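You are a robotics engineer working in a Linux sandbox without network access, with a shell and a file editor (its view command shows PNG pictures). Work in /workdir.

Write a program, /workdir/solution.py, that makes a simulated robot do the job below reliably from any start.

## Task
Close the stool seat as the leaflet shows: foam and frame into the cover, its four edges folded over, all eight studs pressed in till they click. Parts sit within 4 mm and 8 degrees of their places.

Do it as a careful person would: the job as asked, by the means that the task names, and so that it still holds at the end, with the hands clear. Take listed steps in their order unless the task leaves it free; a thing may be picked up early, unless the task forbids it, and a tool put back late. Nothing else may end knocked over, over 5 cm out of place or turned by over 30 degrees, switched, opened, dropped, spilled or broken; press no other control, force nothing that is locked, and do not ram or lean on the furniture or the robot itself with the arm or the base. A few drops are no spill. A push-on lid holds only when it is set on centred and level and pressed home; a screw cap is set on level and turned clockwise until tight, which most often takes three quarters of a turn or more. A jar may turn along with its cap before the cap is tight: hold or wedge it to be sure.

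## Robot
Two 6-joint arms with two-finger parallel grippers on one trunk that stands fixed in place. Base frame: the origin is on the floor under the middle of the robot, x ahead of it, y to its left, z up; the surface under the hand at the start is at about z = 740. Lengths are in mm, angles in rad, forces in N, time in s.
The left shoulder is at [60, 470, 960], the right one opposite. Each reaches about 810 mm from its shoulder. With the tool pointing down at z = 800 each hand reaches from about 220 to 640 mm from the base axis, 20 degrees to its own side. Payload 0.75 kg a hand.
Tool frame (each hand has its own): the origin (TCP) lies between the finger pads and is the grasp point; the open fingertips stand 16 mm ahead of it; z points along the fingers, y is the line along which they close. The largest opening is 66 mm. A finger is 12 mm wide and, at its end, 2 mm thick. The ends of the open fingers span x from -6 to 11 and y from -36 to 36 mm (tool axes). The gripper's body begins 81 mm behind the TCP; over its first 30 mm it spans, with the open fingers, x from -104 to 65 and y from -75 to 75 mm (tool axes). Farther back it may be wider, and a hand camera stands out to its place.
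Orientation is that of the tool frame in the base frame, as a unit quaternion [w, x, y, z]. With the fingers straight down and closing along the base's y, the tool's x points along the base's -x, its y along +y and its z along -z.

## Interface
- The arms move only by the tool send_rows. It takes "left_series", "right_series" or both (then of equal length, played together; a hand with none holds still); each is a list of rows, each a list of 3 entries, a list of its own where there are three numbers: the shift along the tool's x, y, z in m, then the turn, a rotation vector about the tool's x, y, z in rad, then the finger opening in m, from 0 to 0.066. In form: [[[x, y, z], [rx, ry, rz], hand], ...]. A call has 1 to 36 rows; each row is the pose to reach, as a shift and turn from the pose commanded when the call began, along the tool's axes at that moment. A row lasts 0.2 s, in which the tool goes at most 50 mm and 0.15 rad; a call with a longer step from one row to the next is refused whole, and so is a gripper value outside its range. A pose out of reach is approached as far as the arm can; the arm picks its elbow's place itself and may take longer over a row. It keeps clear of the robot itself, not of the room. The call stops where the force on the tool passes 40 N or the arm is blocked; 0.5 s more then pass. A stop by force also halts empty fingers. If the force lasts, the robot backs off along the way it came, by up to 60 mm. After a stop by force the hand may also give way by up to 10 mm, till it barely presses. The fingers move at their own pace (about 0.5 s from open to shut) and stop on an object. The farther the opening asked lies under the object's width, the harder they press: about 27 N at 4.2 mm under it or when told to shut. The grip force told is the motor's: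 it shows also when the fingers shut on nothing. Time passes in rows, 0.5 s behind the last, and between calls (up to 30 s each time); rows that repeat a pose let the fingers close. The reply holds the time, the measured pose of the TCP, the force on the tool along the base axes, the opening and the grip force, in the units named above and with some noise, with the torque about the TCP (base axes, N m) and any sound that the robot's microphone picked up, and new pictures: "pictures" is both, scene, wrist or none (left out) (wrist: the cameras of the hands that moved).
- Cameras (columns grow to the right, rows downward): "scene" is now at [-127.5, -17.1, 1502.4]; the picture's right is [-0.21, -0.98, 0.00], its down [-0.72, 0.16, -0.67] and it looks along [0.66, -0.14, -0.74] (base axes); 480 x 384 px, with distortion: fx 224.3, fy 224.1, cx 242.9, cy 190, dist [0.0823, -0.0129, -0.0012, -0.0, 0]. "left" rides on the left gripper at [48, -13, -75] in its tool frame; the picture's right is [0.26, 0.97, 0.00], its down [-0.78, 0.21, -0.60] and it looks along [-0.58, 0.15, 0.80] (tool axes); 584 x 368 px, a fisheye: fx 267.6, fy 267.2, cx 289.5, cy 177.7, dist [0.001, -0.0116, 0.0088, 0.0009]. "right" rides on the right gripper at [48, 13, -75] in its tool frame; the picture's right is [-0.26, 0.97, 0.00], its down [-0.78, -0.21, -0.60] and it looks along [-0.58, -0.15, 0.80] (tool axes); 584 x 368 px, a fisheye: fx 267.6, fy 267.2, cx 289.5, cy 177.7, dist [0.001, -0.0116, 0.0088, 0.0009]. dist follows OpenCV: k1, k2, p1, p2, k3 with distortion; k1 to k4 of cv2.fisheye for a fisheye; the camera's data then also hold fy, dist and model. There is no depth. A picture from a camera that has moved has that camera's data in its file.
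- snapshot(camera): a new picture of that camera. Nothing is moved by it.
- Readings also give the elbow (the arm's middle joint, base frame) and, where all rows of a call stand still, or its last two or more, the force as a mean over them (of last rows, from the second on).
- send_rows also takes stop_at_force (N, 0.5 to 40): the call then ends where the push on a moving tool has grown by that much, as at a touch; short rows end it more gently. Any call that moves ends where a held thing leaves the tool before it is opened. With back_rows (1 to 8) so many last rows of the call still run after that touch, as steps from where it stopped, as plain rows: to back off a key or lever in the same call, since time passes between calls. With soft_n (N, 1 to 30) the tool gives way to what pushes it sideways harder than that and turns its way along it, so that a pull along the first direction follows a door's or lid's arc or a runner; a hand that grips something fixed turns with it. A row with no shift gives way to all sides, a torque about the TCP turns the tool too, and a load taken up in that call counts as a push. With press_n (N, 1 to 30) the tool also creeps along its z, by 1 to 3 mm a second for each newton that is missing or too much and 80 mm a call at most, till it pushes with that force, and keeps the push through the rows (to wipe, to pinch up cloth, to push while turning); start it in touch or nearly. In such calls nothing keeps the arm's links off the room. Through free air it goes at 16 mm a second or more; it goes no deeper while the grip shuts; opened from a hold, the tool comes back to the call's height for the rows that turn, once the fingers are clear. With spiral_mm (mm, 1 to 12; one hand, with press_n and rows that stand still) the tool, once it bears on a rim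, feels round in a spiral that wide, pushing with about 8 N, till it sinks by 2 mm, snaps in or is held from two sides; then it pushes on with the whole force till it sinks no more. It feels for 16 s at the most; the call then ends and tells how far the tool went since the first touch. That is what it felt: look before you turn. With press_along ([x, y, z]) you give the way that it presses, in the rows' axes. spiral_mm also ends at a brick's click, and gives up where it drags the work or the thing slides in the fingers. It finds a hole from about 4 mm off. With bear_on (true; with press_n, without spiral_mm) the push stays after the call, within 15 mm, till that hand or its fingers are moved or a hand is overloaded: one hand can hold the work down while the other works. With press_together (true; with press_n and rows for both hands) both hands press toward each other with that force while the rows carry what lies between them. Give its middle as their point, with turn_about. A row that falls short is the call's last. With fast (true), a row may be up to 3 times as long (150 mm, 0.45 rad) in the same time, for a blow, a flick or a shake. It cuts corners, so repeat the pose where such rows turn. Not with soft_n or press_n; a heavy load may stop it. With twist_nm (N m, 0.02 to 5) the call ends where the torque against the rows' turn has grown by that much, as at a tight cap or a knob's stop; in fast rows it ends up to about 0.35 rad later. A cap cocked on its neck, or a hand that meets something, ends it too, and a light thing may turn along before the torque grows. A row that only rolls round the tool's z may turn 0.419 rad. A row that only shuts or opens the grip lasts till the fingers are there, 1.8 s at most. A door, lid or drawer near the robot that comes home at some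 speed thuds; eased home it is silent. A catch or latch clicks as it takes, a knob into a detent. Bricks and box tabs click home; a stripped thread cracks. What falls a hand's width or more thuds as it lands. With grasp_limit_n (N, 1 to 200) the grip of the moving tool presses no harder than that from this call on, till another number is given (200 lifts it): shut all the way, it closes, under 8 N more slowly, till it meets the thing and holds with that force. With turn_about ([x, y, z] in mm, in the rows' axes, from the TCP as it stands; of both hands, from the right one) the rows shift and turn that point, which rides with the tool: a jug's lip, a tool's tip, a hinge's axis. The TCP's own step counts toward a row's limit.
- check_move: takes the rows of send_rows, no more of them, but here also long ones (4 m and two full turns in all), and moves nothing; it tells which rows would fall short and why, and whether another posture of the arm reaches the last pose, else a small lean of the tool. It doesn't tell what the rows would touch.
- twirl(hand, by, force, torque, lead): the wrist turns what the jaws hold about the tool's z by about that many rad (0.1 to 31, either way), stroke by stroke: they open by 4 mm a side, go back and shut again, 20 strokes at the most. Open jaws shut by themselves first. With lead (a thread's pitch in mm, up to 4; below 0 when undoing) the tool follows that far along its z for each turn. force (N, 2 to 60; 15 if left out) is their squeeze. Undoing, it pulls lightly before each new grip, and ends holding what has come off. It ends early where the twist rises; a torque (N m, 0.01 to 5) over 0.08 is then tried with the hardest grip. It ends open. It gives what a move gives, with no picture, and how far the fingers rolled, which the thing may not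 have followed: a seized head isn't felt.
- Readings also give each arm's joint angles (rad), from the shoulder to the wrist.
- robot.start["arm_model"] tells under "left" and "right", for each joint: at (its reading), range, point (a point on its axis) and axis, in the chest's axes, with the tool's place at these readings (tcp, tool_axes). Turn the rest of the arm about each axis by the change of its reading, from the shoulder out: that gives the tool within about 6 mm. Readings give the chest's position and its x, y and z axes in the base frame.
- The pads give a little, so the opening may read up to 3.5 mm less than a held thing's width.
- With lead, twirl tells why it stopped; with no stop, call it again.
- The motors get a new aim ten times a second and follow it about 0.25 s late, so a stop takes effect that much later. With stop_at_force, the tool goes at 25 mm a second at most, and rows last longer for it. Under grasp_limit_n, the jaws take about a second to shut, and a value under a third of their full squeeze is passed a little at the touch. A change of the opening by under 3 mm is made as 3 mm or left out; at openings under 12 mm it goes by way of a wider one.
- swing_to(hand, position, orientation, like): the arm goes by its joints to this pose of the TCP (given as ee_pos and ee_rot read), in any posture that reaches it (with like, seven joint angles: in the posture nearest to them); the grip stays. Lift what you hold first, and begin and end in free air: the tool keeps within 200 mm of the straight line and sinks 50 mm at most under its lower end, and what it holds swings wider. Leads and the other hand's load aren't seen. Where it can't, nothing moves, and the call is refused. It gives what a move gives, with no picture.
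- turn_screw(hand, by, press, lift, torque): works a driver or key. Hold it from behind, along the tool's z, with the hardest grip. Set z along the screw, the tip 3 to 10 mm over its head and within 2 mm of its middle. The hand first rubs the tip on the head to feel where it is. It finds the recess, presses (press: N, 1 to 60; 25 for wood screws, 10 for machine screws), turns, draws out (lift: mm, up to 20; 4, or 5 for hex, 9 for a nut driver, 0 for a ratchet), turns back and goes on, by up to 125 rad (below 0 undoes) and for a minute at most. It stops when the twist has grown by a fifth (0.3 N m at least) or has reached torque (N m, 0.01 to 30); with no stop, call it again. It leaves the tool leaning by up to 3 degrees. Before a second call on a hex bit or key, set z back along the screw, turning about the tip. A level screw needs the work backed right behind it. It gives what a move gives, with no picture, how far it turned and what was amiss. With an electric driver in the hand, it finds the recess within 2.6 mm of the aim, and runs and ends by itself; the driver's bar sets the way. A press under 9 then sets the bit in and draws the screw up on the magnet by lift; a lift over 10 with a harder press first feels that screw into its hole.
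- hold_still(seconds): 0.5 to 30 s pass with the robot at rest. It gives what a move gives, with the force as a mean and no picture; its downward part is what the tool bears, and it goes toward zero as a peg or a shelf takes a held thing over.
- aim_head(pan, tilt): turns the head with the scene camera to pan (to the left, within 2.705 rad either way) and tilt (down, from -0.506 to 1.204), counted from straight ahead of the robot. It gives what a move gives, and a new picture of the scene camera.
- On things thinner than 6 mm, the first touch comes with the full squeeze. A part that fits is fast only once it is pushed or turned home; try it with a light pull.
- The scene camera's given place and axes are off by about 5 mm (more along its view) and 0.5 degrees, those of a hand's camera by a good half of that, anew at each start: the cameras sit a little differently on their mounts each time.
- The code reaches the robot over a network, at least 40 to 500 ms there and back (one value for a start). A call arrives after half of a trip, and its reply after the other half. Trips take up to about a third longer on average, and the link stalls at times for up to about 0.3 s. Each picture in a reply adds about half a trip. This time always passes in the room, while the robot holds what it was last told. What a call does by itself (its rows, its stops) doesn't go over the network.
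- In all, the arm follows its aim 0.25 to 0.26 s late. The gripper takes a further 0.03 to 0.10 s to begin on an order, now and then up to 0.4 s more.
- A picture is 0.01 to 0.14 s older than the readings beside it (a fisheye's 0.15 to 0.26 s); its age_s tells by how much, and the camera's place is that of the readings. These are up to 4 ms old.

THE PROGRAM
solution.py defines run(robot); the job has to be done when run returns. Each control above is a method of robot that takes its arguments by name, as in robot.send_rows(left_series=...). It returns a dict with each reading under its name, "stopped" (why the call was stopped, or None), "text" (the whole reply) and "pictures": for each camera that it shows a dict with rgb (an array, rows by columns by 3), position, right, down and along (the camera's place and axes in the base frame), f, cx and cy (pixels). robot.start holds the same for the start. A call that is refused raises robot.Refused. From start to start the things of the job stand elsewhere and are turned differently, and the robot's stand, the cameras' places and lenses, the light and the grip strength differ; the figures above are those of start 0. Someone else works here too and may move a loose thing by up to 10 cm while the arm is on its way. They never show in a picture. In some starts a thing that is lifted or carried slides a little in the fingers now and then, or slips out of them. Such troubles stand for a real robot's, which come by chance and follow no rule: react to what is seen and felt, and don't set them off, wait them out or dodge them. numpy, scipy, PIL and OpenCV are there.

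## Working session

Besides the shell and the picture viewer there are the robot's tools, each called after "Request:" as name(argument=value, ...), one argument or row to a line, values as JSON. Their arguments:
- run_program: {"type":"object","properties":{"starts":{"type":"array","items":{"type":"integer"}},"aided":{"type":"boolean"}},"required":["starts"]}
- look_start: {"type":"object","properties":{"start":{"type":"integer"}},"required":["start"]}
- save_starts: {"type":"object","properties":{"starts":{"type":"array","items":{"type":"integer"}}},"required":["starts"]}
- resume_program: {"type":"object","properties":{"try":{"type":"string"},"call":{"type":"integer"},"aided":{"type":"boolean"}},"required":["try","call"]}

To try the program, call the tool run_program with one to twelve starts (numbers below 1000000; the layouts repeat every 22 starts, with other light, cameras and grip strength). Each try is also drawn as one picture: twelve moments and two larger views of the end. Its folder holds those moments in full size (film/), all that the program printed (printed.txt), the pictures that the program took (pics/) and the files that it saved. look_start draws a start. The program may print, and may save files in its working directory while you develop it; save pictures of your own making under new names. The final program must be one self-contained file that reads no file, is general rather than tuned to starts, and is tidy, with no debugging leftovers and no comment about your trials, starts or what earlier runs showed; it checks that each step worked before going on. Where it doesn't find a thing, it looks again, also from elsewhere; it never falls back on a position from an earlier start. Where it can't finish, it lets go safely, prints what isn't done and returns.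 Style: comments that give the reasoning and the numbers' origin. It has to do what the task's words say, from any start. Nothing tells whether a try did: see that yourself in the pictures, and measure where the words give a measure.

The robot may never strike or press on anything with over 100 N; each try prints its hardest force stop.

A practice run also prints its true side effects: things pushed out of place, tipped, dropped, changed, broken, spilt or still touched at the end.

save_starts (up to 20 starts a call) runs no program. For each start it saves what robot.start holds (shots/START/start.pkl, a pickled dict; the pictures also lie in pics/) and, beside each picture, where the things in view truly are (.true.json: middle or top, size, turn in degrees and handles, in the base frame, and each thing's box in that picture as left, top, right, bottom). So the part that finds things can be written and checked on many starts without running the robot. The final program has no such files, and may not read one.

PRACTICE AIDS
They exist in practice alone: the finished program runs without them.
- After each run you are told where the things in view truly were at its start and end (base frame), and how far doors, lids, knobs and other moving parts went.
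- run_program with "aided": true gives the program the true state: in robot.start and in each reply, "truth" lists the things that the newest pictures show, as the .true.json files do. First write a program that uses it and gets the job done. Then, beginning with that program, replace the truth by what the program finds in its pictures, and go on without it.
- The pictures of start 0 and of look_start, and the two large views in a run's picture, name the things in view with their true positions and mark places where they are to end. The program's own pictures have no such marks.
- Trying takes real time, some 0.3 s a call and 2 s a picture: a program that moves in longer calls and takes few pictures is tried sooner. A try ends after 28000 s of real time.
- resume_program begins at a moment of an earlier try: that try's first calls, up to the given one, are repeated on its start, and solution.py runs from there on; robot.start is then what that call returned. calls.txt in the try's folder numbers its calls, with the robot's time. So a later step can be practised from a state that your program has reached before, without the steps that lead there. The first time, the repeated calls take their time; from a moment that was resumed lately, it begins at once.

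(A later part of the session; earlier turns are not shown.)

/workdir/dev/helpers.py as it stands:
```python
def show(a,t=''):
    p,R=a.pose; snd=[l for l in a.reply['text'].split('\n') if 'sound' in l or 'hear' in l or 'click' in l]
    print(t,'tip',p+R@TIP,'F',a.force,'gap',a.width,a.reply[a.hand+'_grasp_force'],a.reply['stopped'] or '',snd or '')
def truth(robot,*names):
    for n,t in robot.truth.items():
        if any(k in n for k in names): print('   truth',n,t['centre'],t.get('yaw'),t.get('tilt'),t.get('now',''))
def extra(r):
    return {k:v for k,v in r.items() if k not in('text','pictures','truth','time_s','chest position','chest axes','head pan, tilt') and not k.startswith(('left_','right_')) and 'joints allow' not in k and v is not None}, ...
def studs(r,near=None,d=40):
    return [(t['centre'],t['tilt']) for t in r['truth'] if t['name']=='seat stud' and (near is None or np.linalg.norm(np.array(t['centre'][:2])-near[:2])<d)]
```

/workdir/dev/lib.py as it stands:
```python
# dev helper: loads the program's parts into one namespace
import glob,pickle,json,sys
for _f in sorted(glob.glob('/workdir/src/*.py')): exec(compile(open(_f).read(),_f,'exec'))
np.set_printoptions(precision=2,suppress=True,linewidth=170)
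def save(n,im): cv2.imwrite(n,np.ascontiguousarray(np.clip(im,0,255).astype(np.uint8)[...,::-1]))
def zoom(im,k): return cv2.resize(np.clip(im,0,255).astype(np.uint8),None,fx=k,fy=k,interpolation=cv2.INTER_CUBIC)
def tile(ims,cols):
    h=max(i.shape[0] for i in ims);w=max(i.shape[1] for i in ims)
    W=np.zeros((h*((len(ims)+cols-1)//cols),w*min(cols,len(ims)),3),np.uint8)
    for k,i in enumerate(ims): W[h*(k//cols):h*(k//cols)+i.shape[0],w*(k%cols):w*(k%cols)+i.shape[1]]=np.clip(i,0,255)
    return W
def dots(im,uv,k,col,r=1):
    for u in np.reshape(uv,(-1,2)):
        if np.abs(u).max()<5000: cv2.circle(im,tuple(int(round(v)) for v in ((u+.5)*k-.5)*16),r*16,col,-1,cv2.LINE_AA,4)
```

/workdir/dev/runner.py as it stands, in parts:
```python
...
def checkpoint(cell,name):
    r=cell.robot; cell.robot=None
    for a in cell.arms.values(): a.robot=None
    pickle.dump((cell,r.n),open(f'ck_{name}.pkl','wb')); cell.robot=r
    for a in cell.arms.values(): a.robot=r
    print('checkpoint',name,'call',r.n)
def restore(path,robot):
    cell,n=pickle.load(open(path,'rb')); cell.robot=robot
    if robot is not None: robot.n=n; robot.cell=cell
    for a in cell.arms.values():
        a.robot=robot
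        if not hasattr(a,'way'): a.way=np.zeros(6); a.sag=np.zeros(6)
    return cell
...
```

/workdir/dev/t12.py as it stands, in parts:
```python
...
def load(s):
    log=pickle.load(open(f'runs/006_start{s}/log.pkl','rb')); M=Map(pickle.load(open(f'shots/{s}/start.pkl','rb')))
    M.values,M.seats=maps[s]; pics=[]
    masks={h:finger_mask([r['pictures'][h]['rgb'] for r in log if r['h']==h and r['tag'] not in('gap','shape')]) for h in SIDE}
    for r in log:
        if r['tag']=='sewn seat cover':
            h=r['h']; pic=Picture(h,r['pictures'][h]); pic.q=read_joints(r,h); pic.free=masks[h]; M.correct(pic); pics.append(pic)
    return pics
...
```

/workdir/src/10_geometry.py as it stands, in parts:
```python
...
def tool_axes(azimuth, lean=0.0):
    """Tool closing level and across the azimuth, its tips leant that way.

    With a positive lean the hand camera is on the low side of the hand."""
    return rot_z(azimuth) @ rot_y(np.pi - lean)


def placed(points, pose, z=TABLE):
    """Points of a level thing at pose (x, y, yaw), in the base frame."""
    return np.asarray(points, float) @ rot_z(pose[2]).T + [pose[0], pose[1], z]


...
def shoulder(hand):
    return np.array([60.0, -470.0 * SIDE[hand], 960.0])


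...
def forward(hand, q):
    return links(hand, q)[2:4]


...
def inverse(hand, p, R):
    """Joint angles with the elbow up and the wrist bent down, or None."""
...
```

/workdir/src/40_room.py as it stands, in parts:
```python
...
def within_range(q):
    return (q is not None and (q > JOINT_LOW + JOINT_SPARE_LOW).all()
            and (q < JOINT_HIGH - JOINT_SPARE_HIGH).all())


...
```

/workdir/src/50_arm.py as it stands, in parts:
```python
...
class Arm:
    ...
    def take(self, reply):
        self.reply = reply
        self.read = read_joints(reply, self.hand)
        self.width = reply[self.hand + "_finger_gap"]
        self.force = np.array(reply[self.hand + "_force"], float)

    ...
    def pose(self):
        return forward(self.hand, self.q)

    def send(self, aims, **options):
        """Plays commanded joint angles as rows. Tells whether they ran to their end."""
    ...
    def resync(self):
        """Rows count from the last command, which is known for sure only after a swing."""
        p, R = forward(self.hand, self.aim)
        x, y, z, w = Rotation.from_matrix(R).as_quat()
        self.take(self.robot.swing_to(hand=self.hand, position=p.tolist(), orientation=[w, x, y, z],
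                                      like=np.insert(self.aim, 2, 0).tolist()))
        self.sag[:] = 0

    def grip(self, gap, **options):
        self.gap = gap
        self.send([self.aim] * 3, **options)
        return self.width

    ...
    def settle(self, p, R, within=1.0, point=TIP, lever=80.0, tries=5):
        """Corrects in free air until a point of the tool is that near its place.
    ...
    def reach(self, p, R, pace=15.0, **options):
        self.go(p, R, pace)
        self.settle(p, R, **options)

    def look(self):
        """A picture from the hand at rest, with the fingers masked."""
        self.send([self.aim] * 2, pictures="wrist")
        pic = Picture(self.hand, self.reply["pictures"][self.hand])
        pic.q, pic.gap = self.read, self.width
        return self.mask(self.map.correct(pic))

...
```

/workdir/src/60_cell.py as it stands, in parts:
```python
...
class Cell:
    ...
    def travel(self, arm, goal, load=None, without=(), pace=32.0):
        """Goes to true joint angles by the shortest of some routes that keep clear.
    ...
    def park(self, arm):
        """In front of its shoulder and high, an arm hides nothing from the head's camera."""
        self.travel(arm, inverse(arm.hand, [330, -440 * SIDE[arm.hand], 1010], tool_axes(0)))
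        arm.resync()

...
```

View /workdir/runs/021_start3/leaf.png

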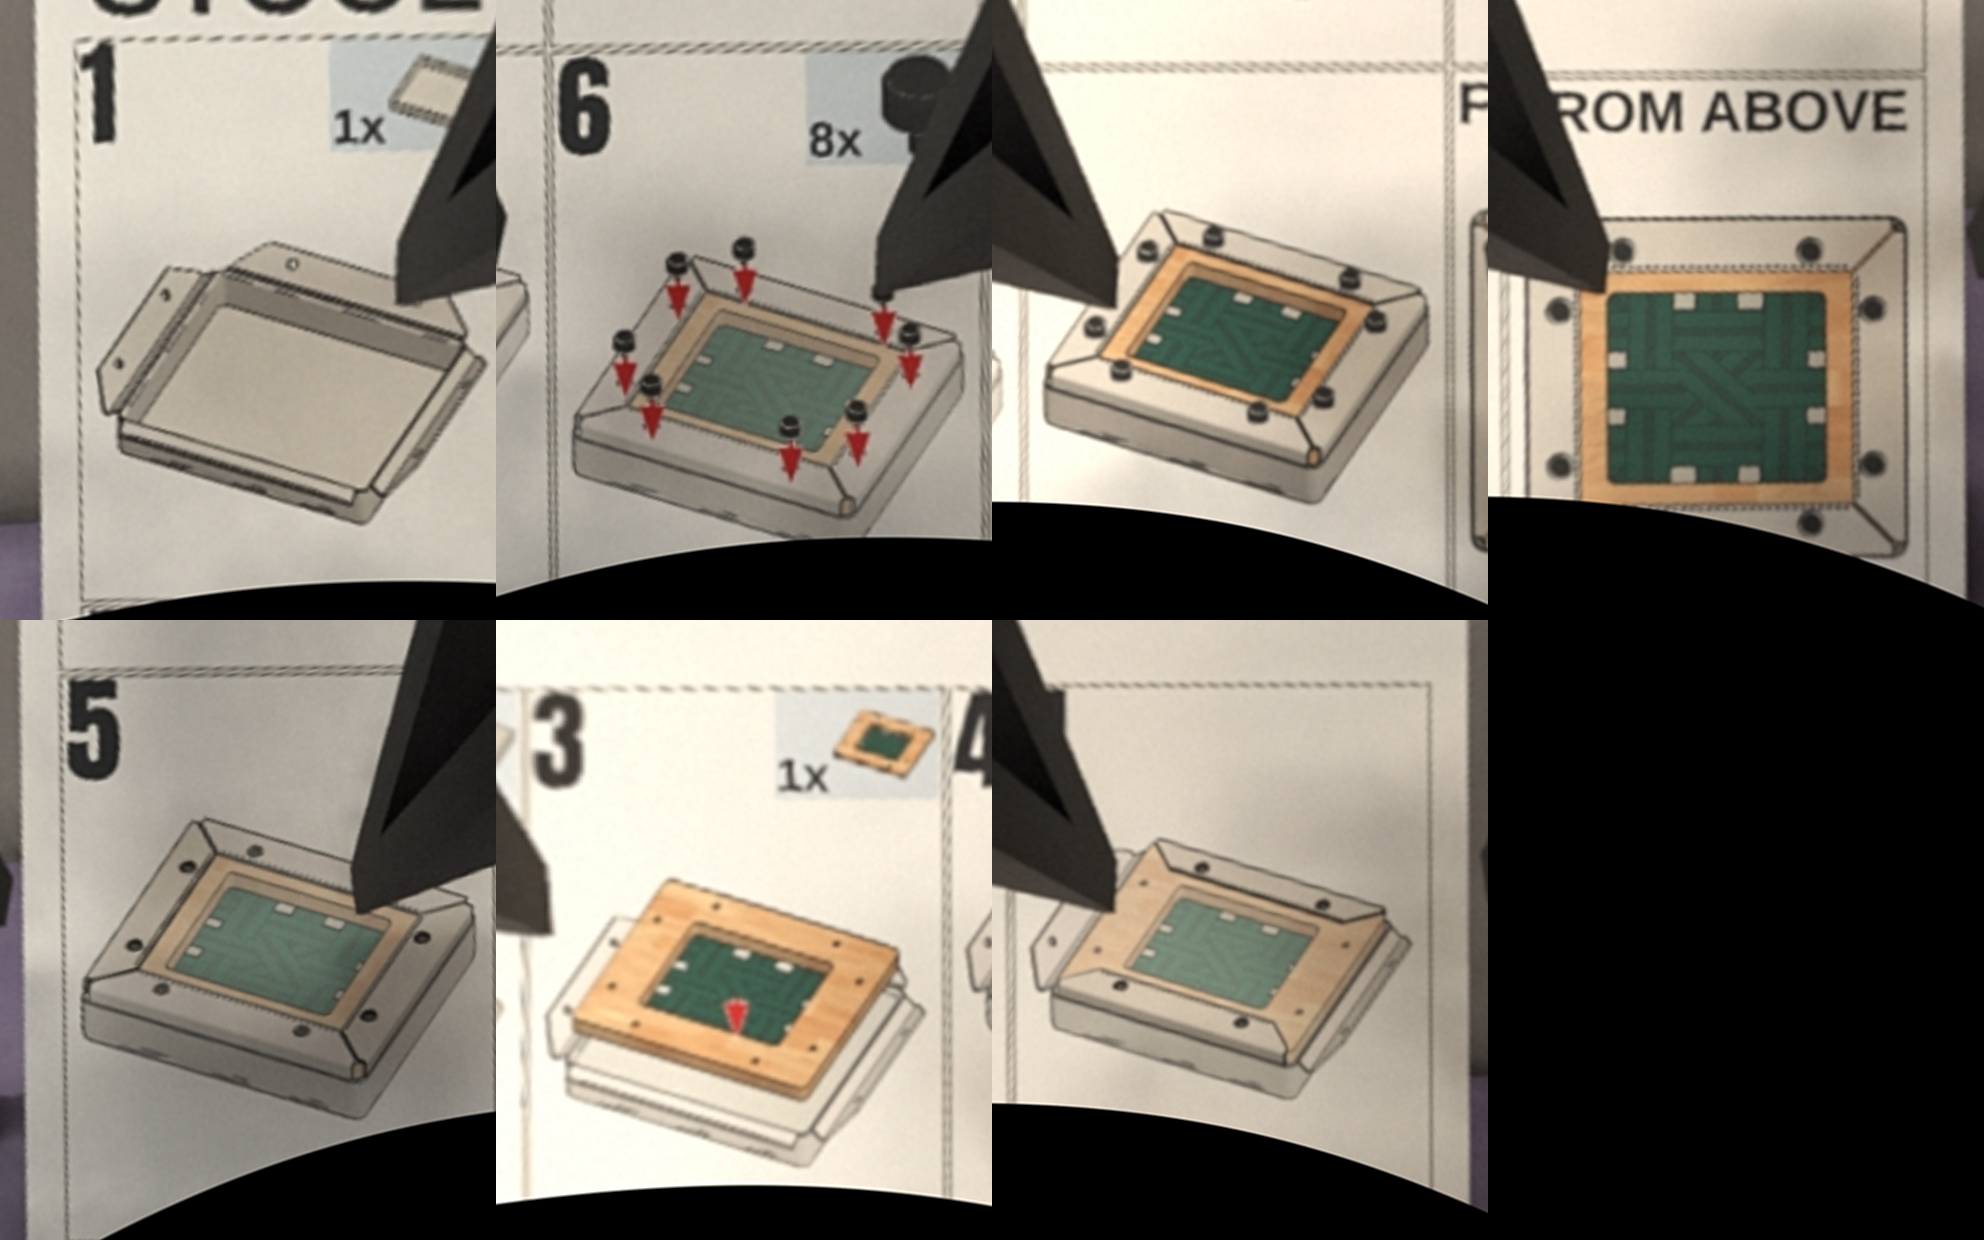

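```bash
cd /workdir; cat > dev/exp.py <<'EOF'
def experiment(robot):
    c=restore('/workdir/runs/015_start3/ck_frame.pkl',robot); del c.keys['frame']
    for a in c.arms.values(): a.resync()
    cv=c.pose('cover').copy(); a=c.arms['right']; c.folded={9}
    s=np.array([607.,-291,762]); az=np.arctan2(s[1]+470,s[0]-60); R=tool_axes(az,10*DEG); G=np.array([3,0,12.])
    a.grip(40); p=s-R@G
    c.travel(a,inverse('right',p-60*R[:,2],R))
    a.reach(p-28*R[:,2],R)
    a.go(p,R,5); a.settle(p,R); show(a,'at')
    a.grip(0); show(a,'held')
    a.go(p+70*UP,R)
    h=np.array([430.,-183.5,804]); R=tool_axes(az,10*DEG); p=h+22*UP-R@G
    c.travel(a,inverse('right',p+40*UP,R))
    a.reach(p+4*UP,R,4); show(a,'over'); a.look(); print(studs(a.reply,h))
    for z in (0,-4,-7,-9,-11,-13,-15,-17,-19,-22):
        a.go(p+z*UP,R,3,free=False); show(a,z); print(extra(a.reply)[1],studs(robot.snapshot(camera='scene'),h))
    for z in (-16,-12,-8,-4):
        a.go(p+z*UP,R,3,free=False); show(a,z); print(extra(a.reply)[1],studs(robot.snapshot(camera='scene'),h)); truth(robot,'frame')
EOF
```

```text
(no output)
```

Request:
resume_program(
  try="015_start3",
  call=118,
  aided=true,
)

```text
start 3: the program ran to its end; ended at 253 s after 42 calls; force stops 0; side effects: wseat stud7 is still touched; picture: runs/022_start3/film.png
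truly, at the start (base frame, mm): sewn seat cover middle [394.0, -57.0, 764.0], turned -101.0 degrees; cored foam cushion middle [360.0, 262.0, 760.0], turned -4.0 degrees; webbed stool frame middle [344.0, -415.0, 750.0], turned -2.0 degrees; seat stud middle [689.0, 220.0, 754.0], turned -39.0 degrees; seat stud middle [613.0, 215.0, 754.0], turned -160.0 degrees; seat stud middle [614.0, 292.0, 754.0], turned -133.0 degrees; seat stud middle [554.0, 158.0, 754.0], turned -42.0 degrees; seat stud middle [692.0, -342.0, 754.0], turned 0.0 degrees; seat stud middle [621.0, -356.0, 754.0], turned -108.0 degrees; seat stud middle [606.0, -290.0, 754.0], turned -31.0 degrees; right cover edge middle [365.0, -215.0, 790.0], turned to 132.0 degrees (shut 0.0, open 140.0); notched rail middle [418.0, 785.0, 764.0], turned -90.0 degrees; front cover edge middle [251.0, -30.0, 790.0], turned to 132.0 degrees (shut 0.0, open 140.0); back cover edge middle [537.0, -84.0, 790.0], turned to 132.0 degrees (shut 0.0, open 140.0); long cleat middle [353.0, 872.0, 746.0], turned -90.0 degrees; stud block middle [546.0, -360.0, 752.0], turned -90.0 degrees
truly, at the end (base frame, mm): sewn seat cover middle [395.0, -58.0, 764.0], turned -101.0 degrees; cored foam cushion middle [396.0, -56.0, 764.0], turned 79.0 degrees; webbed stool frame middle [394.0, -57.0, 794.0], turned -101.0 degrees; seat stud middle [689.0, 220.0, 754.0], turned -39.0 degrees; seat stud middle [613.0, 215.0, 754.0], turned -160.0 degrees; seat stud middle [614.0, 292.0, 754.0], turned -133.0 degrees; seat stud middle [554.0, 158.0, 754.0], turned -42.0 degrees; seat stud middle [692.0, -342.0, 754.0], turned 0.0 degrees; seat stud middle [428.0, -183.0, 813.0], turned -31.0 degrees; right cover edge middle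 [365.0, -215.0, 790.0], turned to 132.3 degrees (shut 0.0, open 140.0); back cover edge middle [538.0, -85.0, 790.0], turned to 132.3 degrees (shut 0.0, open 140.0); stud block middle [546.0, -360.0, 752.0], turned -90.0 degrees; front cover edge middle [252.0, -30.0, 790.0], turned to 132.3 degrees (shut 0.0, open 140.0); left cover edge middle [425.0, 100.0, 790.0], turned to 132.3 degrees (shut 0.0, open 140.0); leaflet middle [729.0, -29.0, 873.0], turned -94.0 degrees; stud block middle [546.0, 300.0, 752.0], turned -90.0 degrees
truly, parts that move: right cover edge turns from 0 (shut) to 140 (open) degrees: 132 at the start, 132 to 132.3 on the way, 132.3 at the end; front cover edge turns from 0 (shut) to 140 (open) degrees: 132 at the start, 132 to 132.3 on the way, 132.3 at the end; back cover edge turns from 0 (shut) to 140 (open) degrees: 132 at the start, 132 to 132.3 on the way, 132.3 at the end; left cover edge turns from 0 (shut) to 140 (open) degrees: 132.1 at the start, 132.1 to 132.3 on the way, 132.3 at the end
at tip [ 607.61 -291.04  757.5 ] F [-5.7 -0.5  2.8] gap 40.0 0.0  
held tip [ 607.76 -292.27  757.48] F [-14.5  -4.1   2.8] gap 18.5 24.8  
over tip [ 430.37 -183.07  825.77] F [ 0.5 -0.8 -4.9] gap 18.5 24.9  
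[([429.0, -181.0, 822.0], 1)]
0 tip [ 431.79 -182.47  822.99] F [1.5 0.9 5. ] gap 18.5 24.6  
[] [([430.0, -181.0, 819.0], 1)]
-4 tip [ 431.14 -183.46  818.77] F [1.8 0.2 4.2] gap 18.5 25.4  
[] [([429.0, -182.0, 814.0], 1)]
-7 tip [ 430.22 -183.63  814.77] F [-1.2  0.2  3.6] gap 18.5 24.8  
[] [([428.0, -183.0, 810.0], 1)]
-9 tip [ 430.21 -183.94  813.45] F [-7.7 -5.6  0.7] gap 18.5 24.8  
[] [([428.0, -183.0, 809.0], 1)]
-11 tip [ 430.87 -183.9   811.7 ] F [1.4 0.4 4.2] gap 18.5 24.7  
[] [([429.0, -183.0, 808.0], 1)]
-13 tip [ 430.64 -183.41  810.21] F [-7.9 -5.7  4.1] gap 18.5 25.4  
[] [([429.0, -182.0, 806.0], 1)]
-15 tip [ 431.72 -182.95  810.04] F [-2.8 -3.5  4.9] gap 18.5 25.5  
[] [([430.0, -182.0, 806.0], 1)]
-17 tip [ 431.52 -182.57  807.62] F [1.8 0.8 6.8] gap 18.5 25.1  
[] [([429.0, -182.0, 803.0], 1)]
-19 tip [ 431.54 -182.57  805.93] F [-7.4 -8.3  4.2] gap 18.5 24.6  
[] [([429.0, -181.0, 802.0], 1)]
-22 tip [ 432.08 -182.67  804.81] F [1.8 0.1 8.4] gap 18.5 24.7  
[] [([430.0, -182.0, 800.0], 1)]
-16 tip [ 430.87 -183.08  804.7 ] F [-5.  -3.9  3.5] gap 18.5 25.2  
[] [([429.0, -182.0, 801.0], 1)]
   truth webbed stool frame [394.0, -56.0, 788.0] -101.0 0 
-12 tip [ 430.8  -183.77  810.44] F [ 0.5  0.  -6.4] gap 18.5 25.0  
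[] [([429.0, -183.0, 807.0], 1)]
   truth webbed stool frame [394.0, -56.0, 793.0] -101.0 0 
-8 tip [ 430.44 -183.9   813.85] F [ 0.9  1.6 -7.9] gap 18.5 24.6  
[] [([428.0, -183.0, 810.0], 1)]
   truth webbed stool frame [394.0, -57.0, 794.0] -101.0 0 
-4 tip [ 430.31 -183.9   816.49] F [-0.2  0.6 -6.2] gap 18.5 24.6  
[] [([428.0, -183.0, 813.0], 1)]
   truth webbed stool frame [394.0, -57.0, 794.0] -101.0 0 
calls 160 real 35 s
```

```bash
cd /workdir; python3 - <<'EOF'
s=open('dev/exp.py').read()
s=s.replace("for z in (0,-4,-7,-9,-11,-13,-15,-17,-19,-22):","for z in (0,-6,-11,-15,-19,-22,-25,-28,-31,-34,-37,-40):")
s=s.replace("a.go(p+z*UP,R,3,free=False); show(a,z); print(extra(a.reply)[1],studs(robot.snapshot(camera='scene'),h))\n","ok=a.go(p+z*UP,R,3,free=False); show(a,z); print(extra(a.reply)[1],studs(robot.snapshot(camera='scene'),h),[(t['centre'][2],t['tilt']) for n,t in robot.truth.items() if 'frame' in n or 'foam' in n])\n        if not ok or a.force[2]>32: break\n")
s=s.replace("for z in (-16,-12,-8,-4):","for z in (-20,-12,-8,-4,0):")
open('dev/exp.py','w').write(s)
EOF
```

```text
(no output)
```

Request:
resume_program(
  try="015_start3",
  call=118,
  aided=true,
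)

```text
start 3: the program ran to its end; ended at 266 s after 49 calls; force stops 0; side effects: wseat frame is still touched; wseat stud7 is still touched; picture: runs/023_start3/film.png
truly, at the start (base frame, mm): sewn seat cover middle [394.0, -57.0, 764.0], turned -101.0 degrees; cored foam cushion middle [360.0, 262.0, 760.0], turned -4.0 degrees; webbed stool frame middle [344.0, -415.0, 750.0], turned -2.0 degrees; seat stud middle [689.0, 220.0, 754.0], turned -39.0 degrees; seat stud middle [613.0, 215.0, 754.0], turned -160.0 degrees; seat stud middle [614.0, 292.0, 754.0], turned -133.0 degrees; seat stud middle [554.0, 158.0, 754.0], turned -42.0 degrees; seat stud middle [692.0, -342.0, 754.0], turned 0.0 degrees; seat stud middle [621.0, -356.0, 754.0], turned -108.0 degrees; seat stud middle [606.0, -290.0, 754.0], turned -31.0 degrees; right cover edge middle [365.0, -215.0, 790.0], turned to 132.0 degrees (shut 0.0, open 140.0); notched rail middle [418.0, 785.0, 764.0], turned -90.0 degrees; front cover edge middle [251.0, -30.0, 790.0], turned to 132.0 degrees (shut 0.0, open 140.0); back cover edge middle [537.0, -84.0, 790.0], turned to 132.0 degrees (shut 0.0, open 140.0); long cleat middle [353.0, 872.0, 746.0], turned -90.0 degrees; stud block middle [546.0, -360.0, 752.0], turned -90.0 degrees
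truly, at the end (base frame, mm): sewn seat cover middle [392.0, -59.0, 764.0], turned -102.0 degrees; cored foam cushion middle [393.0, -57.0, 763.0], turned 78.0 degrees; webbed stool frame middle [391.0, -60.0, 797.0], turned -103.0 degrees; seat stud middle [689.0, 220.0, 754.0], turned -39.0 degrees; seat stud middle [613.0, 215.0, 754.0], turned -160.0 degrees; seat stud middle [614.0, 292.0, 754.0], turned -133.0 degrees; seat stud middle [554.0, 158.0, 754.0], turned -42.0 degrees; seat stud middle [692.0, -342.0, 754.0], turned 0.0 degrees; seat stud middle [422.0, -186.0, 813.0], turned -34.0 degrees; right cover edge middle [358.0, -216.0, 790.0], turned to 132.5 degrees (shut 0.0, open 140.0); back cover edge middle [534.0, -89.0, 790.0], turned to 132.5 degrees (shut 0.0, open 140.0); stud block middle [546.0, -360.0, 752.0], turned -90.0 degrees; front cover edge middle [249.0, -28.0, 790.0], turned to 132.5 degrees (shut 0.0, open 140.0); left cover edge middle [425.0, 98.0, 790.0], turned to 132.5 degrees (shut 0.0, open 140.0); leaflet middle [729.0, -29.0, 873.0], turned -94.0 degrees; stud block middle [546.0, 300.0, 752.0], turned -90.0 degrees
truly, parts that move: right cover edge turns from 0 (shut) to 140 (open) degrees: 132 at the start, 132 to 132.5 on the way, 132.5 at the end; front cover edge turns from 0 (shut) to 140 (open) degrees: 132 at the start, 132 to 132.5 on the way, 132.5 at the end; back cover edge turns from 0 (shut) to 140 (open) degrees: 132 at the start, 132 to 132.5 on the way, 132.5 at the end; left cover edge turns from 0 (shut) to 140 (open) degrees: 132.1 at the start, 132.1 to 132.5 on the way, 132.5 at the end
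 3.5] gap 18.9 25.4  
over tip [ 430.56 -183.33  826.41] F [ 6.   5.6 -2.2] gap 18.9 24.9  
[([428.0, -183.0, 822.0], 6)]
0 tip [ 430.17 -184.2   821.92] F [1.9 0.7 8.4] gap 18.9 24.8  
[] [([427.0, -184.0, 817.0], 5)] [(763.0, 0), (793.0, 0)]
-6 tip [ 431.94 -184.72  818.72] F [-8.2 -5.2 10.6] gap 18.9 24.8  
[] [([428.0, -185.0, 814.0], 8)] [(762.0, 0), (790.0, 0)]
-11 tip [ 432.85 -183.03  812.47] F [3.  3.3 4.4] gap 18.9 24.8  
[] [([429.0, -183.0, 808.0], 6)] [(763.0, 0), (791.0, 0)]
-15 tip [ 431.64 -183.71  809.14] F [-5.3 -4.4  3.6] gap 18.5 25.2  
[] [([428.0, -183.0, 804.0], 3)] [(762.0, 0), (791.0, 0)]
-19 tip [ 433.09 -182.73  806.53] F [-4.8 -4.6  5.3] gap 18.5 25.0  
[] [([430.0, -182.0, 802.0], 3)] [(761.0, 0), (789.0, 0)]
-22 tip [ 432.88 -182.71  804.45] F [2.1 0.3 8.4] gap 18.5 24.9  
[] [([430.0, -182.0, 800.0], 3)] [(760.0, 0), (787.0, 0)]
-25 tip [ 432.65 -182.44  803.14] F [-4.1 -4.1  8.9] gap 18.5 25.5  
[] [([430.0, -182.0, 798.0], 3)] [(760.0, 0), (786.0, 0)]
-28 tip [ 433.67 -182.24  801.13] F [-9.7 -9.2 12.6] gap 18.5 24.7  
[] [([430.0, -182.0, 797.0], 2)] [(759.0, 0), (784.0, 0)]
-31 tip [ 433.68 -182.8   799.9 ] F [ 0.7 -2.9 19.3] gap 18.9 25.4  ['heard: snap']
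['heard: snap'] [([430.0, -182.0, 797.0], 0)] [(760.0, 0), (785.0, 0)]
-34 tip [ 434.44 -182.36  799.92] F [ -9.6 -11.2  17.3] gap 18.5 25.4  
[] [([431.0, -182.0, 798.0], 0)] [(760.0, 0), (786.0, 0)]
-37 tip [ 436.51 -181.49  797.1 ] F [-11.8 -11.8  19.3] gap 18.4 25.2  
[] [([431.0, -181.0, 796.0], 0)] [(759.0, 0), (784.0, 0)]
-40 tip [ 436.54 -181.39  793.81] F [ 3.7  0.2 20.1] gap 18.4 25.0  
[] [([432.0, -181.0, 794.0], 0)] [(758.0, 0), (783.0, 0)]
-20 tip [ 432.81 -183.17  803.24] F [ 2.2 -1.  -4.2] gap 18.4 24.9  
[] [([428.0, -183.0, 804.0], 0)]
   truth webbed stool frame [394.0, -57.0, 792.0] -101.0 0 
-12 tip [ 429.93 -184.73  805.53] F [ 4.1  2.8 -9.6] gap 18.4 24.8  
[] [([425.0, -184.0, 806.0], 0)]
   truth webbed stool frame [392.0, -58.0, 793.0] -102.0 0 
-8 tip [ 428.52 -185.63  806.33] F [  2.9   2.8 -10.5] gap 18.4 25.0  
[] [([424.0, -185.0, 807.0], 1)]
   truth webbed stool frame [392.0, -59.0, 793.0] -102.0 1 
-4 tip [ 426.45 -186.4   808.96] F [ 0.8 -0.2 -9.7] gap 18.5 24.8  
[] [([422.0, -186.0, 809.0], 1)]
   truth webbed stool frame [391.0, -59.0, 794.0] -103.0 2 
0 tip [ 426.52 -186.53  812.96] F [ -0.4   1.4 -10.1] gap 18.5 24.9  
[] [([422.0, -186.0, 813.0], 2)]
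   truth webbed stool frame [391.0, -60.0, 797.0] -103.0 2 
calls 167 real 49 s
```

```bash
cd /workdir; cat > dev/exp.py <<'EOF'
def experiment(robot):
    c=restore('/workdir/runs/011_start3/ck_foam.pkl',robot); del c.keys['foam']
    for a in c.arms.values(): a.resync()
    a=c.arms['right']; f=c.pose('frame').copy(); print(f); holes=placed(HOLES,f,760)
    for s,h in (((607.,-290,762),holes[0]),((622.,-356,762),holes[1])):
        s=np.array(s); az=np.arctan2(s[1]+470,s[0]-60); R=tool_axes(az,10*DEG); G=np.array([3,0,12.])
        a.grip(40); p=s-R@G
        c.travel(a,inverse('right',p-60*R[:,2],R))
        a.reach(p-28*R[:,2],R)
        a.go(p,R,5); a.settle(p,R); a.grip(0); show(a,'held')
        a.go(p+70*UP,R); az=np.arctan2(h[1]+470,h[0]-60); R=tool_axes(az,10*DEG); p=h+22*UP-R@G
        c.travel(a,inverse('right',p+40*UP,R)); a.reach(p+4*UP,R,4); st=studs(robot.snapshot(camera='scene'),h); print(st,h); truth(robot,'frame')
        if st:
            t=robot.truth['webbed stool frame']; ht=placed(HOLES,(*t['centre'][:2],t['yaw']*DEG),760); ht=ht[np.argmin(np.linalg.norm(ht-h,axis=1))]
            p[:2]+=(ht-st[0][0])[:2]; a.settle(p+4*UP,R)
        a.go(p-7*UP,R,3,free=False); a.grip(36); a.go(p+25*UP,R); print(studs(robot.snapshot(camera='scene'),h))
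        a.grip(0); R=tool_axes(az,0); top=(p+tool_axes(az,10*DEG)@G)*[1,1,0]+777*UP
        a.reach(top+5*UP-R@TIP,R,5); a.go(top+2*UP-R@TIP,R,3)
        for k in range(26):
            p0,R0=forward('right',a.aim); a.send([inverse('right',p0-0.7*UP,R0)]*2); P,Q=a.pose
            print(k,'%.2f'%(P+Q@TIP)[2],a.force,extra(a.reply)[1] or '')
            if a.force[2]>30: break
        print(studs(robot.snapshot(camera='scene'),h)); a.go(top+40*UP-R@TIP,R,free=False); print(studs(robot.snapshot(camera='scene'),h))
EOF
```

```text
(no output)
```

Request:
resume_program(
  try="011_start3",
  call=85,
  aided=true,
)

```text
start 3: the program ran to its end; ended at 294 s after 105 calls; force stops 0; side effects: none; picture: runs/024_start3/film.png
truly, at the start (base frame, mm): sewn seat cover middle [394.0, -57.0, 764.0], turned -101.0 degrees; cored foam cushion middle [360.0, 262.0, 760.0], turned -4.0 degrees; webbed stool frame middle [344.0, -415.0, 750.0], turned -2.0 degrees; seat stud middle [689.0, 220.0, 754.0], turned -39.0 degrees; seat stud middle [613.0, 215.0, 754.0], turned -160.0 degrees; seat stud middle [614.0, 292.0, 754.0], turned -133.0 degrees; seat stud middle [554.0, 158.0, 754.0], turned -42.0 degrees; seat stud middle [692.0, -342.0, 754.0], turned 0.0 degrees; seat stud middle [621.0, -356.0, 754.0], turned -108.0 degrees; seat stud middle [606.0, -290.0, 754.0], turned -31.0 degrees; right cover edge middle [365.0, -215.0, 790.0], turned to 132.0 degrees (shut 0.0, open 140.0); notched rail middle [418.0, 785.0, 764.0], turned -90.0 degrees; front cover edge middle [251.0, -30.0, 790.0], turned to 132.0 degrees (shut 0.0, open 140.0); back cover edge middle [537.0, -84.0, 790.0], turned to 132.0 degrees (shut 0.0, open 140.0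); long cleat middle [353.0, 872.0, 746.0], turned -90.0 degrees; stud block middle [546.0, -360.0, 752.0], turned -90.0 degrees
truly, at the end (base frame, mm): sewn seat cover middle [395.0, -58.0, 764.0], turned -101.0 degrees; cored foam cushion middle [396.0, -56.0, 764.0], turned 79.0 degrees; webbed stool frame middle [347.0, -414.0, 750.0], turned -2.0 degrees; seat stud middle [689.0, 220.0, 754.0], turned -39.0 degrees; seat stud middle [613.0, 215.0, 754.0], turned -160.0 degrees; seat stud middle [614.0, 292.0, 754.0], turned -133.0 degrees; seat stud middle [554.0, 158.0, 754.0], turned -42.0 degrees; seat stud middle [692.0, -342.0, 754.0], turned 0.0 degrees; seat stud middle [462.0, -477.0, 762.0], turned -124.0 degrees; seat stud middle [467.0, -361.0, 762.0], turned -35.0 degrees; stud block middle [546.0, -360.0, 752.0], turned -90.0 degrees; right cover edge middle [366.0, -216.0, 790.0], turned to 132.1 degrees (shut 0.0, open 140.0); stud block middle [546.0, 300.0, 752.0], turned -90.0 degrees; back cover edge middle [539.0, -85.0, 790.0], turned to 132.1 degrees (shut 0.0, open 140.0); left cover edge middle [425.0, 100.0, 790.0], turned to 132.1 degrees (shut 0.0, open 140.0); notched rail middle [418.0, 785.0, 764.0], turned -90.0 degrees
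truly, parts that move: right cover edge turns from 0 (shut) to 140 (open) degrees: 132 at the start, 132 to 132.1 on the way, 132.1 at the end; front cover edge turns from 0 (shut) to 140 (open) degrees: 132 at the start, 132 to 132.1 on the way, 132.1 at the end; back cover edge turns from 0 (shut) to 140 (open) degrees: 132 at the start, 132 to 132.1 on the way, 132.1 at the end; left cover edge turns from 0 (shut) to 140 (open) degrees: 132.1 at the start, 132.1 to 132.1 on the way, 132.1 at the end
[ 347.45 -415.52   -0.04]
held tip [ 608.43 -290.08  759.64] F [12.9  3.9  0.7] gap 18.5 25.3  
[([465.0, -361.0, 778.0], 1)] [ 466.71 -362.33  760.  ]
   truth webbed stool frame [344.0, -415.0, 750.0] -2.0 0 
[([464.0, -362.0, 763.0], 0)]
0 778.57 [-8.7 -2.4  2.2] 
1 778.49 [-8.4 -1.9  3.1] 
2 777.48 [-6.  -1.9  3.2] 
3 777.49 [-5.9 -0.1  3. ] 
4 776.88 [-6.9 -0.8  3.3] 
5 776.78 [-1.1  1.1  3.7] 
6 776.54 [-1.6 -0.2  4.9] 
7 776.54 [-3.4 -1.1  5.1] 
8 776.43 [-3.5 -0.4  7.2] 
9 776.44 [-5.4 -1.8  8.6] 
10 776.44 [-5.2 -1.1  9.2] 
11 776.44 [-5.6 -1.  10.8] 
12 776.34 [-6.  -1.3 10.4] 
13 776.34 [-6.1 -3.1 12.7] 
14 776.25 [-7.1 -2.5 14.8] 
15 776.32 [-8.8 -1.8 16. ] 
16 776.23 [-8.4 -3.1 15.9] 
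17 774.96 [-7.9 -0.9 17.2] ['heard: snap']
18 774.86 [-8.9 -2.9 19.1] 
19 774.86 [-7.7 -3.  19.8] 
20 774.85 [-6.3 -1.7 22.1] 
21 774.76 [-6.1 -1.7 22.9] 
22 774.85 [-8.  -1.2 23.3] 
23 774.84 [-8.8 -2.7 25. ] 
24 774.85 [-8.8 -1.9 25.6] 
25 774.83 [-12.3  -4.   26.4] 
[([465.0, -361.0, 762.0], 0)]
[([465.0, -361.0, 762.0], 0)]
held tip [ 623.71 -354.66  757.65] F [-7.3 -1.9  3.2] gap 18.7 25.1  
[([459.0, -477.0, 777.0], 2)] [ 461.99 -478.24  760.  ]
   truth webbed stool frame [346.0, -414.0, 750.0] -2.0 0 
[([460.0, -477.0, 763.0], 0)]
0 779.21 [ 0.9 -0.4  3.5] 
1 777.97 [ 1.4 -0.6  4. ] 
2 777.77 [ 0.6 -0.7  3.7] 
3 776.27 [0.9 0.2 4.5] 
4 776.15 [-0.4  0.3  7.1] 
5 775.96 [ 2.4 -0.6  8.9] 
6 775.97 [ 0.6 -0.8  9.7] 
7 775.88 [-0.6 -0.1 10.7] 
8 775.84 [-0.9 -0.1 12. ] 
9 775.73 [ 1.6 -0.7 12.5] 
10 775.64 [-0.2 -0.3 14.4] 
11 775.54 [-0.6 -0.7 14.1] 
12 775.55 [-0.8 -0.5 15.5] 
13 775.43 [-5.6 -0.9 15.1] 
14 775.71 [-6.7 -0.5 15.8] 
15 774.64 [-5.5 -0.3 18.8] ['heard: snap']
16 774.65 [-6.5  0.3 19.9] 
17 774.63 [-6.5  0.1 20.1] 
18 774.63 [-7.6 -0.2 24.5] 
19 774.53 [-5.3 -0.5 25.2] 
20 774.81 [-4.9 -0.4 24.4] 
21 774.80 [-6.8 -0.3 26.6] 
22 774.72 [-9.  -1.4 27.7] 
23 774.70 [-9.6  0.7 28.7] 
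24 774.51 [-8.1 -1.8 32.1] 
[([462.0, -477.0, 762.0], 0)]
[([462.0, -477.0, 762.0], 0)]
calls 190 real 77 s
```

```bash
cd /workdir; cat >> dev/helpers.py <<'EOF'
def put(c,robot,hand,s,h,lean=30):
    "aided: stud at s into hole h"
    a=c.arms[hand]; sh=shoulder(hand); G=np.array([3,0,12.])
    s=np.r_[s,762.]; R=tool_axes(np.arctan2(*(s-sh)[1::-1]),lean*DEG); a.grip(40); p=s-R@G
    c.travel(a,inverse(hand,p-45*R[:,2]+35*UP,R)); a.reach(p-20*R[:,2]+10*UP,R)
    st=studs(a.look() and a.reply,s,15); 
    a.go(p,R,5); a.settle(p,R); a.grip(0); a.go(p+90*UP,R)
    R=tool_axes(np.arctan2(*(h-sh)[1::-1])-0.4*SIDE[hand]*0,lean*DEG); p=h+22*UP-R@G
    c.travel(a,inverse(hand,p+40*UP,R)); a.reach(p+5*UP,R,5); a.look(); st=studs(a.reply,h)
    t=robot.truth['webbed stool frame']; ht=placed(HOLES,(*t['centre'][:2],t['yaw']*DEG),760); ht=ht[np.argmin(np.linalg.norm(ht-h,axis=1))]
    p[:2]+=(ht-st[0][0])[:2]; a.settle(p+4*UP,R)
    a.go(p-9*UP,R,2,free=False); a.grip(36); a.go(p+30*UP,R); a.look(); print('put',hand,st,ht,studs(a.reply,h))
    return (p+R@G)[:2]
EOF
cat > dev/exp.py <<'EOF'
def experiment(robot):
    c=restore('/workdir/runs/017_start3/ck_flaps.pkl',robot)
    for a in c.arms.values(): a.resync()
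    cv=c.pose('cover').copy(); holes=placed(HOLES,cv,805); print(holes,cv)
    back=np.array([np.sin(cv[2]),-np.cos(cv[2]),0]); left=np.cross(UP,back); C=np.r_[cv[:2],805]
    H={}
    for hand,s,(u,v) in (('right',(607,-290),(102,-70)),('right',(622,-356),(58,-117)),('right',(693,-342),(-58,-117)),('left',(555,159),(102,70)),('left',(614,216),(58,117)),('left',(615,293),(-102,70))):
        if hand=='left' and not any(k[1]>0 for k in H): c.park(c.arms['right'])
        H[u,v]=put(c,robot,hand,s,C+u*back+v*left,38 if s[0]>680 else 25)
    c.park(c.arms['left']); c.H=H
    checkpoint(c,'loose')
EOF
```

```text
(no output)
```

Request:
resume_program(
  try="017_start3",
  call=160,
  aided=true,
)

```text
start 3: the program ran to its end; ended at 435 s after 53 calls; force stops 0; side effects: wseat stud5 is still touched; picture: runs/025_start3/film.png
truly, at the start (base frame, mm): sewn seat cover middle [394.0, -57.0, 764.0], turned -101.0 degrees; cored foam cushion middle [360.0, 262.0, 760.0], turned -4.0 degrees; webbed stool frame middle [344.0, -415.0, 750.0], turned -2.0 degrees; seat stud middle [689.0, 220.0, 754.0], turned -39.0 degrees; seat stud middle [613.0, 215.0, 754.0], turned -160.0 degrees; seat stud middle [614.0, 292.0, 754.0], turned -133.0 degrees; seat stud middle [554.0, 158.0, 754.0], turned -42.0 degrees; seat stud middle [692.0, -342.0, 754.0], turned 0.0 degrees; seat stud middle [621.0, -356.0, 754.0], turned -108.0 degrees; seat stud middle [606.0, -290.0, 754.0], turned -31.0 degrees; right cover edge middle [365.0, -215.0, 790.0], turned to 132.0 degrees (shut 0.0, open 140.0); notched rail middle [418.0, 785.0, 764.0], turned -90.0 degrees; front cover edge middle [251.0, -30.0, 790.0], turned to 132.0 degrees (shut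 0.0, open 140.0); back cover edge middle [537.0, -84.0, 790.0], turned to 132.0 degrees (shut 0.0, open 140.0); long cleat middle [353.0, 872.0, 746.0], turned -90.0 degrees; stud block middle [546.0, -360.0, 752.0], turned -90.0 degrees
truly, at the end (base frame, mm): sewn seat cover middle [397.0, -58.0, 764.0], turned -101.0 degrees; cored foam cushion middle [397.0, -56.0, 764.0], turned 79.0 degrees; webbed stool frame middle [396.0, -57.0, 794.0], turned -101.0 degrees; seat stud middle [689.0, 220.0, 754.0], turned -39.0 degrees; seat stud middle [613.0, 215.0, 754.0], turned -160.0 degrees; seat stud middle [614.0, 292.0, 754.0], turned -133.0 degrees; seat stud middle [554.0, 158.0, 754.0], turned -42.0 degrees; seat stud middle [330.0, -202.0, 818.0], turned 55.0 degrees; seat stud middle [483.0, -145.0, 807.0], turned -12.0 degrees; right cover edge middle [373.0, -184.0, 803.0], turned to -0.0 degrees (shut 0.0, open 140.0); front cover edge middle [286.0, -38.0, 803.0], turned to -0.0 degrees (shut 0.0, open 140.0); back cover edge middle [507.0, -79.0, 803.0], turned to -0.0 degrees (shut 0.0, open 140.0); stud block middle [546.0, -360.0, 752.0], turned -90.0 degrees; left cover edge middle [420.0, 67.0, 803.0], turned to -0.0 degrees (shut 0.0, open 140.0); stud block middle [546.0, 300.0, 752.0], turned -90.0 degrees; notched rail middle [418.0, 785.0, 764.0], turned -90.0 degrees
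truly, parts that move: right cover edge turns from 0 (shut) to 140 (open) degrees: 132 at the start, -0 to 132 on the way, -0 at the end; front cover edge turns from 0 (shut) to 140 (open) degrees: 132 at the start, -0 to 132 on the way, -0 at the end; back cover edge turns from 0 (shut) to 140 (open) degrees: 132 at the start, -0 to 132 on the way, -0 at the end; left cover edge turns from 0 (shut) to 140 (open) degrees: -0 at the start, -0 to -0 on the way, -0 at the end
[[ 360.8    68.71  805.  ]
 [ 474.81   47.27  805.  ]
 [ 317.56 -161.26  805.  ]
 [ 431.56 -182.69  805.  ]
 [ 308.88   30.65  805.  ]
 [ 509.36   -7.05  805.  ]
 [ 283.   -106.93  805.  ]
 [ 483.49 -144.64  805.  ]] [396.18 -56.99   1.38]
put right [([480.0, -144.0, 823.0], 0)] [ 481.77 -144.18  760.  ] [([481.0, -144.0, 807.0], 0)]
put right [([430.0, -182.0, 823.0], 1)] [ 429.61 -181.92  760.  ] [([429.0, -182.0, 807.0], 0)]
Traceback (most recent call last):
  File "/workdir/dev/runner.py", line 31, in run
    exec(open('/workdir/dev/helpers.py').read(),ns); exec(compile(open('/workdir/dev/exp.py').read(),'exp.py','exec'),ns); ns['experiment'](r)
                                                                                                                           ~~~~~~~~~~~~~~~~^^^
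  File "exp.py", line 9, in experiment
    W=np.zeros((h*((len(ims)+cols-1)//cols),w*min(cols,len(ims)),3),np.uint8)
               ^^^^^^^^^^^^^^^^^^^^^^^^^^^^^^^^^^^^^^^^^^^^^^^^^^^^^^^^^^
  File "<string>", line 21, in put
IndexError: list index out of range
calls 213 real 86 s
```

```bash
cd /workdir; python3 - <<'EOF'
import sys; sys.path.insert(0,'/workdir/dev')
from runner import *
L=pickle.load(open('runs/025_start3/log.pkl','rb'))
for e in L[-14:]:
    r=e['reply']; print(e['n'],e['call'],len(e['args'].get('right_series',[])),r['right_ee_pos'],r['right_force'],r['right_finger_gap'],np.array(r['right_joint angles'])/DEG,r['stopped'])
for e in L:
    if e['reply'].get('truth') and len([t for t in e['reply']['truth'] if t['name']=='seat stud' and t['centre'][2]==807])==2: print('two',e['n'])
EOF
```

```text
200 send_rows 7 [675.0, -350.3, 800.3] [-11.1, -2.5, 3.3] 39.6 [10.77 45.72  0.   78.38  2.52 18.28 -4.13] None
201 send_rows 2 [675.2, -350.2, 800.5] [-11.2, -2.2, 4.1] 39.6 [10.77 45.72  0.   78.38  2.52 18.28 -4.13] None
202 send_rows 9 [687.2, -348.5, 775.5] [-9.6, -2.2, 4.2] 39.6 [10.77 50.48  0.   74.48  1.72 16.67 -3.38] None
203 send_rows 3 [687.7, -348.3, 775.4] [-9.9, -2.3, 3.6] 18.5 [10.89 50.71  0.   74.2   0.97 17.02 -2.58] None
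204 send_rows 9 [686.6, -347.8, 865.4] [-0.2, 0.5, -6.8] 18.5 [10.71 41.31  0.   72.88  2.18 28.07 -3.5 ] None
205 send_rows 17 [316.2, -169.8, 880.1] [5.6, 6.7, -3.8] 18.5 [ 49.39   1.72   0.   135.68   3.21   4.58  -4.58] None
206 send_rows 11 [313.2, -169.2, 858.1] [-0.3, -0.1, 5.1] 18.5 [ 49.9    5.33   0.   136.71  -0.11   0.52  -1.32] None
207 send_rows 13 [312.0, -175.7, 845.2] [-3.1, -3.7, 1.3] 18.5 [ 49.27   6.88   0.   136.19   5.79   2.81  47.73] None
208 send_rows 36 [305.3, -173.1, 843.7] [-1.7, 5.6, 9.8] 18.5 [ 50.48   6.99   0.   136.19  -1.38   3.5  -10.08] None
209 send_rows 21 [304.9, -176.7, 841.5] [-4.6, 4.8, 12.8] 18.5 [ 50.82   6.99   0.   136.19 -16.79   4.58 -15.18] None
210 send_rows 32 [314.3, -199.7, 831.8] [-1.5, 1.8, 6.0] 18.5 [ 48.99   7.62   0.   136.82 -33.17   7.51   1.78] None
211 send_rows 34 [323.5, -209.9, 831.4] [0.2, -1.1, -3.8] 18.5 [ 47.73   7.68   0.   136.42 -37.7    9.51  16.9 ] None
212 send_rows 24 [323.5, -215.6, 832.1] [5.5, 4.6, -6.2] 18.5 [ 48.47   7.28   0.   136.59 -43.89  11.92  29.62] None
213 send_rows 2 [323.4, -215.6, 832.1] [4.6, 4.0, -5.5] 18.5 [ 48.47   7.28   0.   136.59 -43.89  11.92  29.62] None
two 195
two 196
two 197
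two 198
two 199
two 200
two 201
two 202
two 203
two 204
two 205
two 206
two 207
two 208
two 209
two 210
two 211
two 212
two 213
```

```bash
cd /workdir; python3 - <<'EOF'
s=open('dev/helpers.py').read()
s=s.replace("R=tool_axes(np.arctan2(*(h-sh)[1::-1])-0.4*SIDE[hand]*0,lean*DEG); p=h+22*UP-R@G","""for d in (0,15,-15,30,-30,45,-45,60,-60):
        R=tool_axes(np.arctan2(*(h-sh)[1::-1])+d*DEG*SIDE[hand],lean*DEG); p=h+22*UP-R@G; q=inverse(hand,p,R)
        if within_range(q) and q[4]>0.45: break""")
open('dev/helpers.py','w').write(s)
EOF
cat > dev/exp.py <<'EOF'
def experiment(robot):
    c=restore('/workdir/runs/017_start3/ck_flaps.pkl',robot); robot.n=195
    a=c.arms['right']; a.take(robot.start); a.aim=a.read.copy(); a.gap=40
    for a in c.arms.values(): a.resync()
    cv=c.pose('cover').copy()
    back=np.array([np.sin(cv[2]),-np.cos(cv[2]),0]); left=np.cross(UP,back); C=np.r_[cv[:2],805]
    H={(102,-70):np.array([482.5,-144.]),(58,-117):np.array([430.5,-182])}
    for hand,s,(u,v),lean in (('right',(693,-342),(-102,-70),28),('left',(555,159),(102,70),30),('left',(614,216),(58,117),25),('left',(615,293),(-102,70),25),('left',(690,221),(-58,117),35)):
        if hand=='left' and not any(k[1]>0 for k in H): c.park(c.arms['right'])
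        H[u,v]=put(c,robot,hand,s,C+u*back+v*left,lean)
    c.park(c.arms['left']); c.H=H
    checkpoint(c,'loose')
EOF
```

```text
(no output)
```

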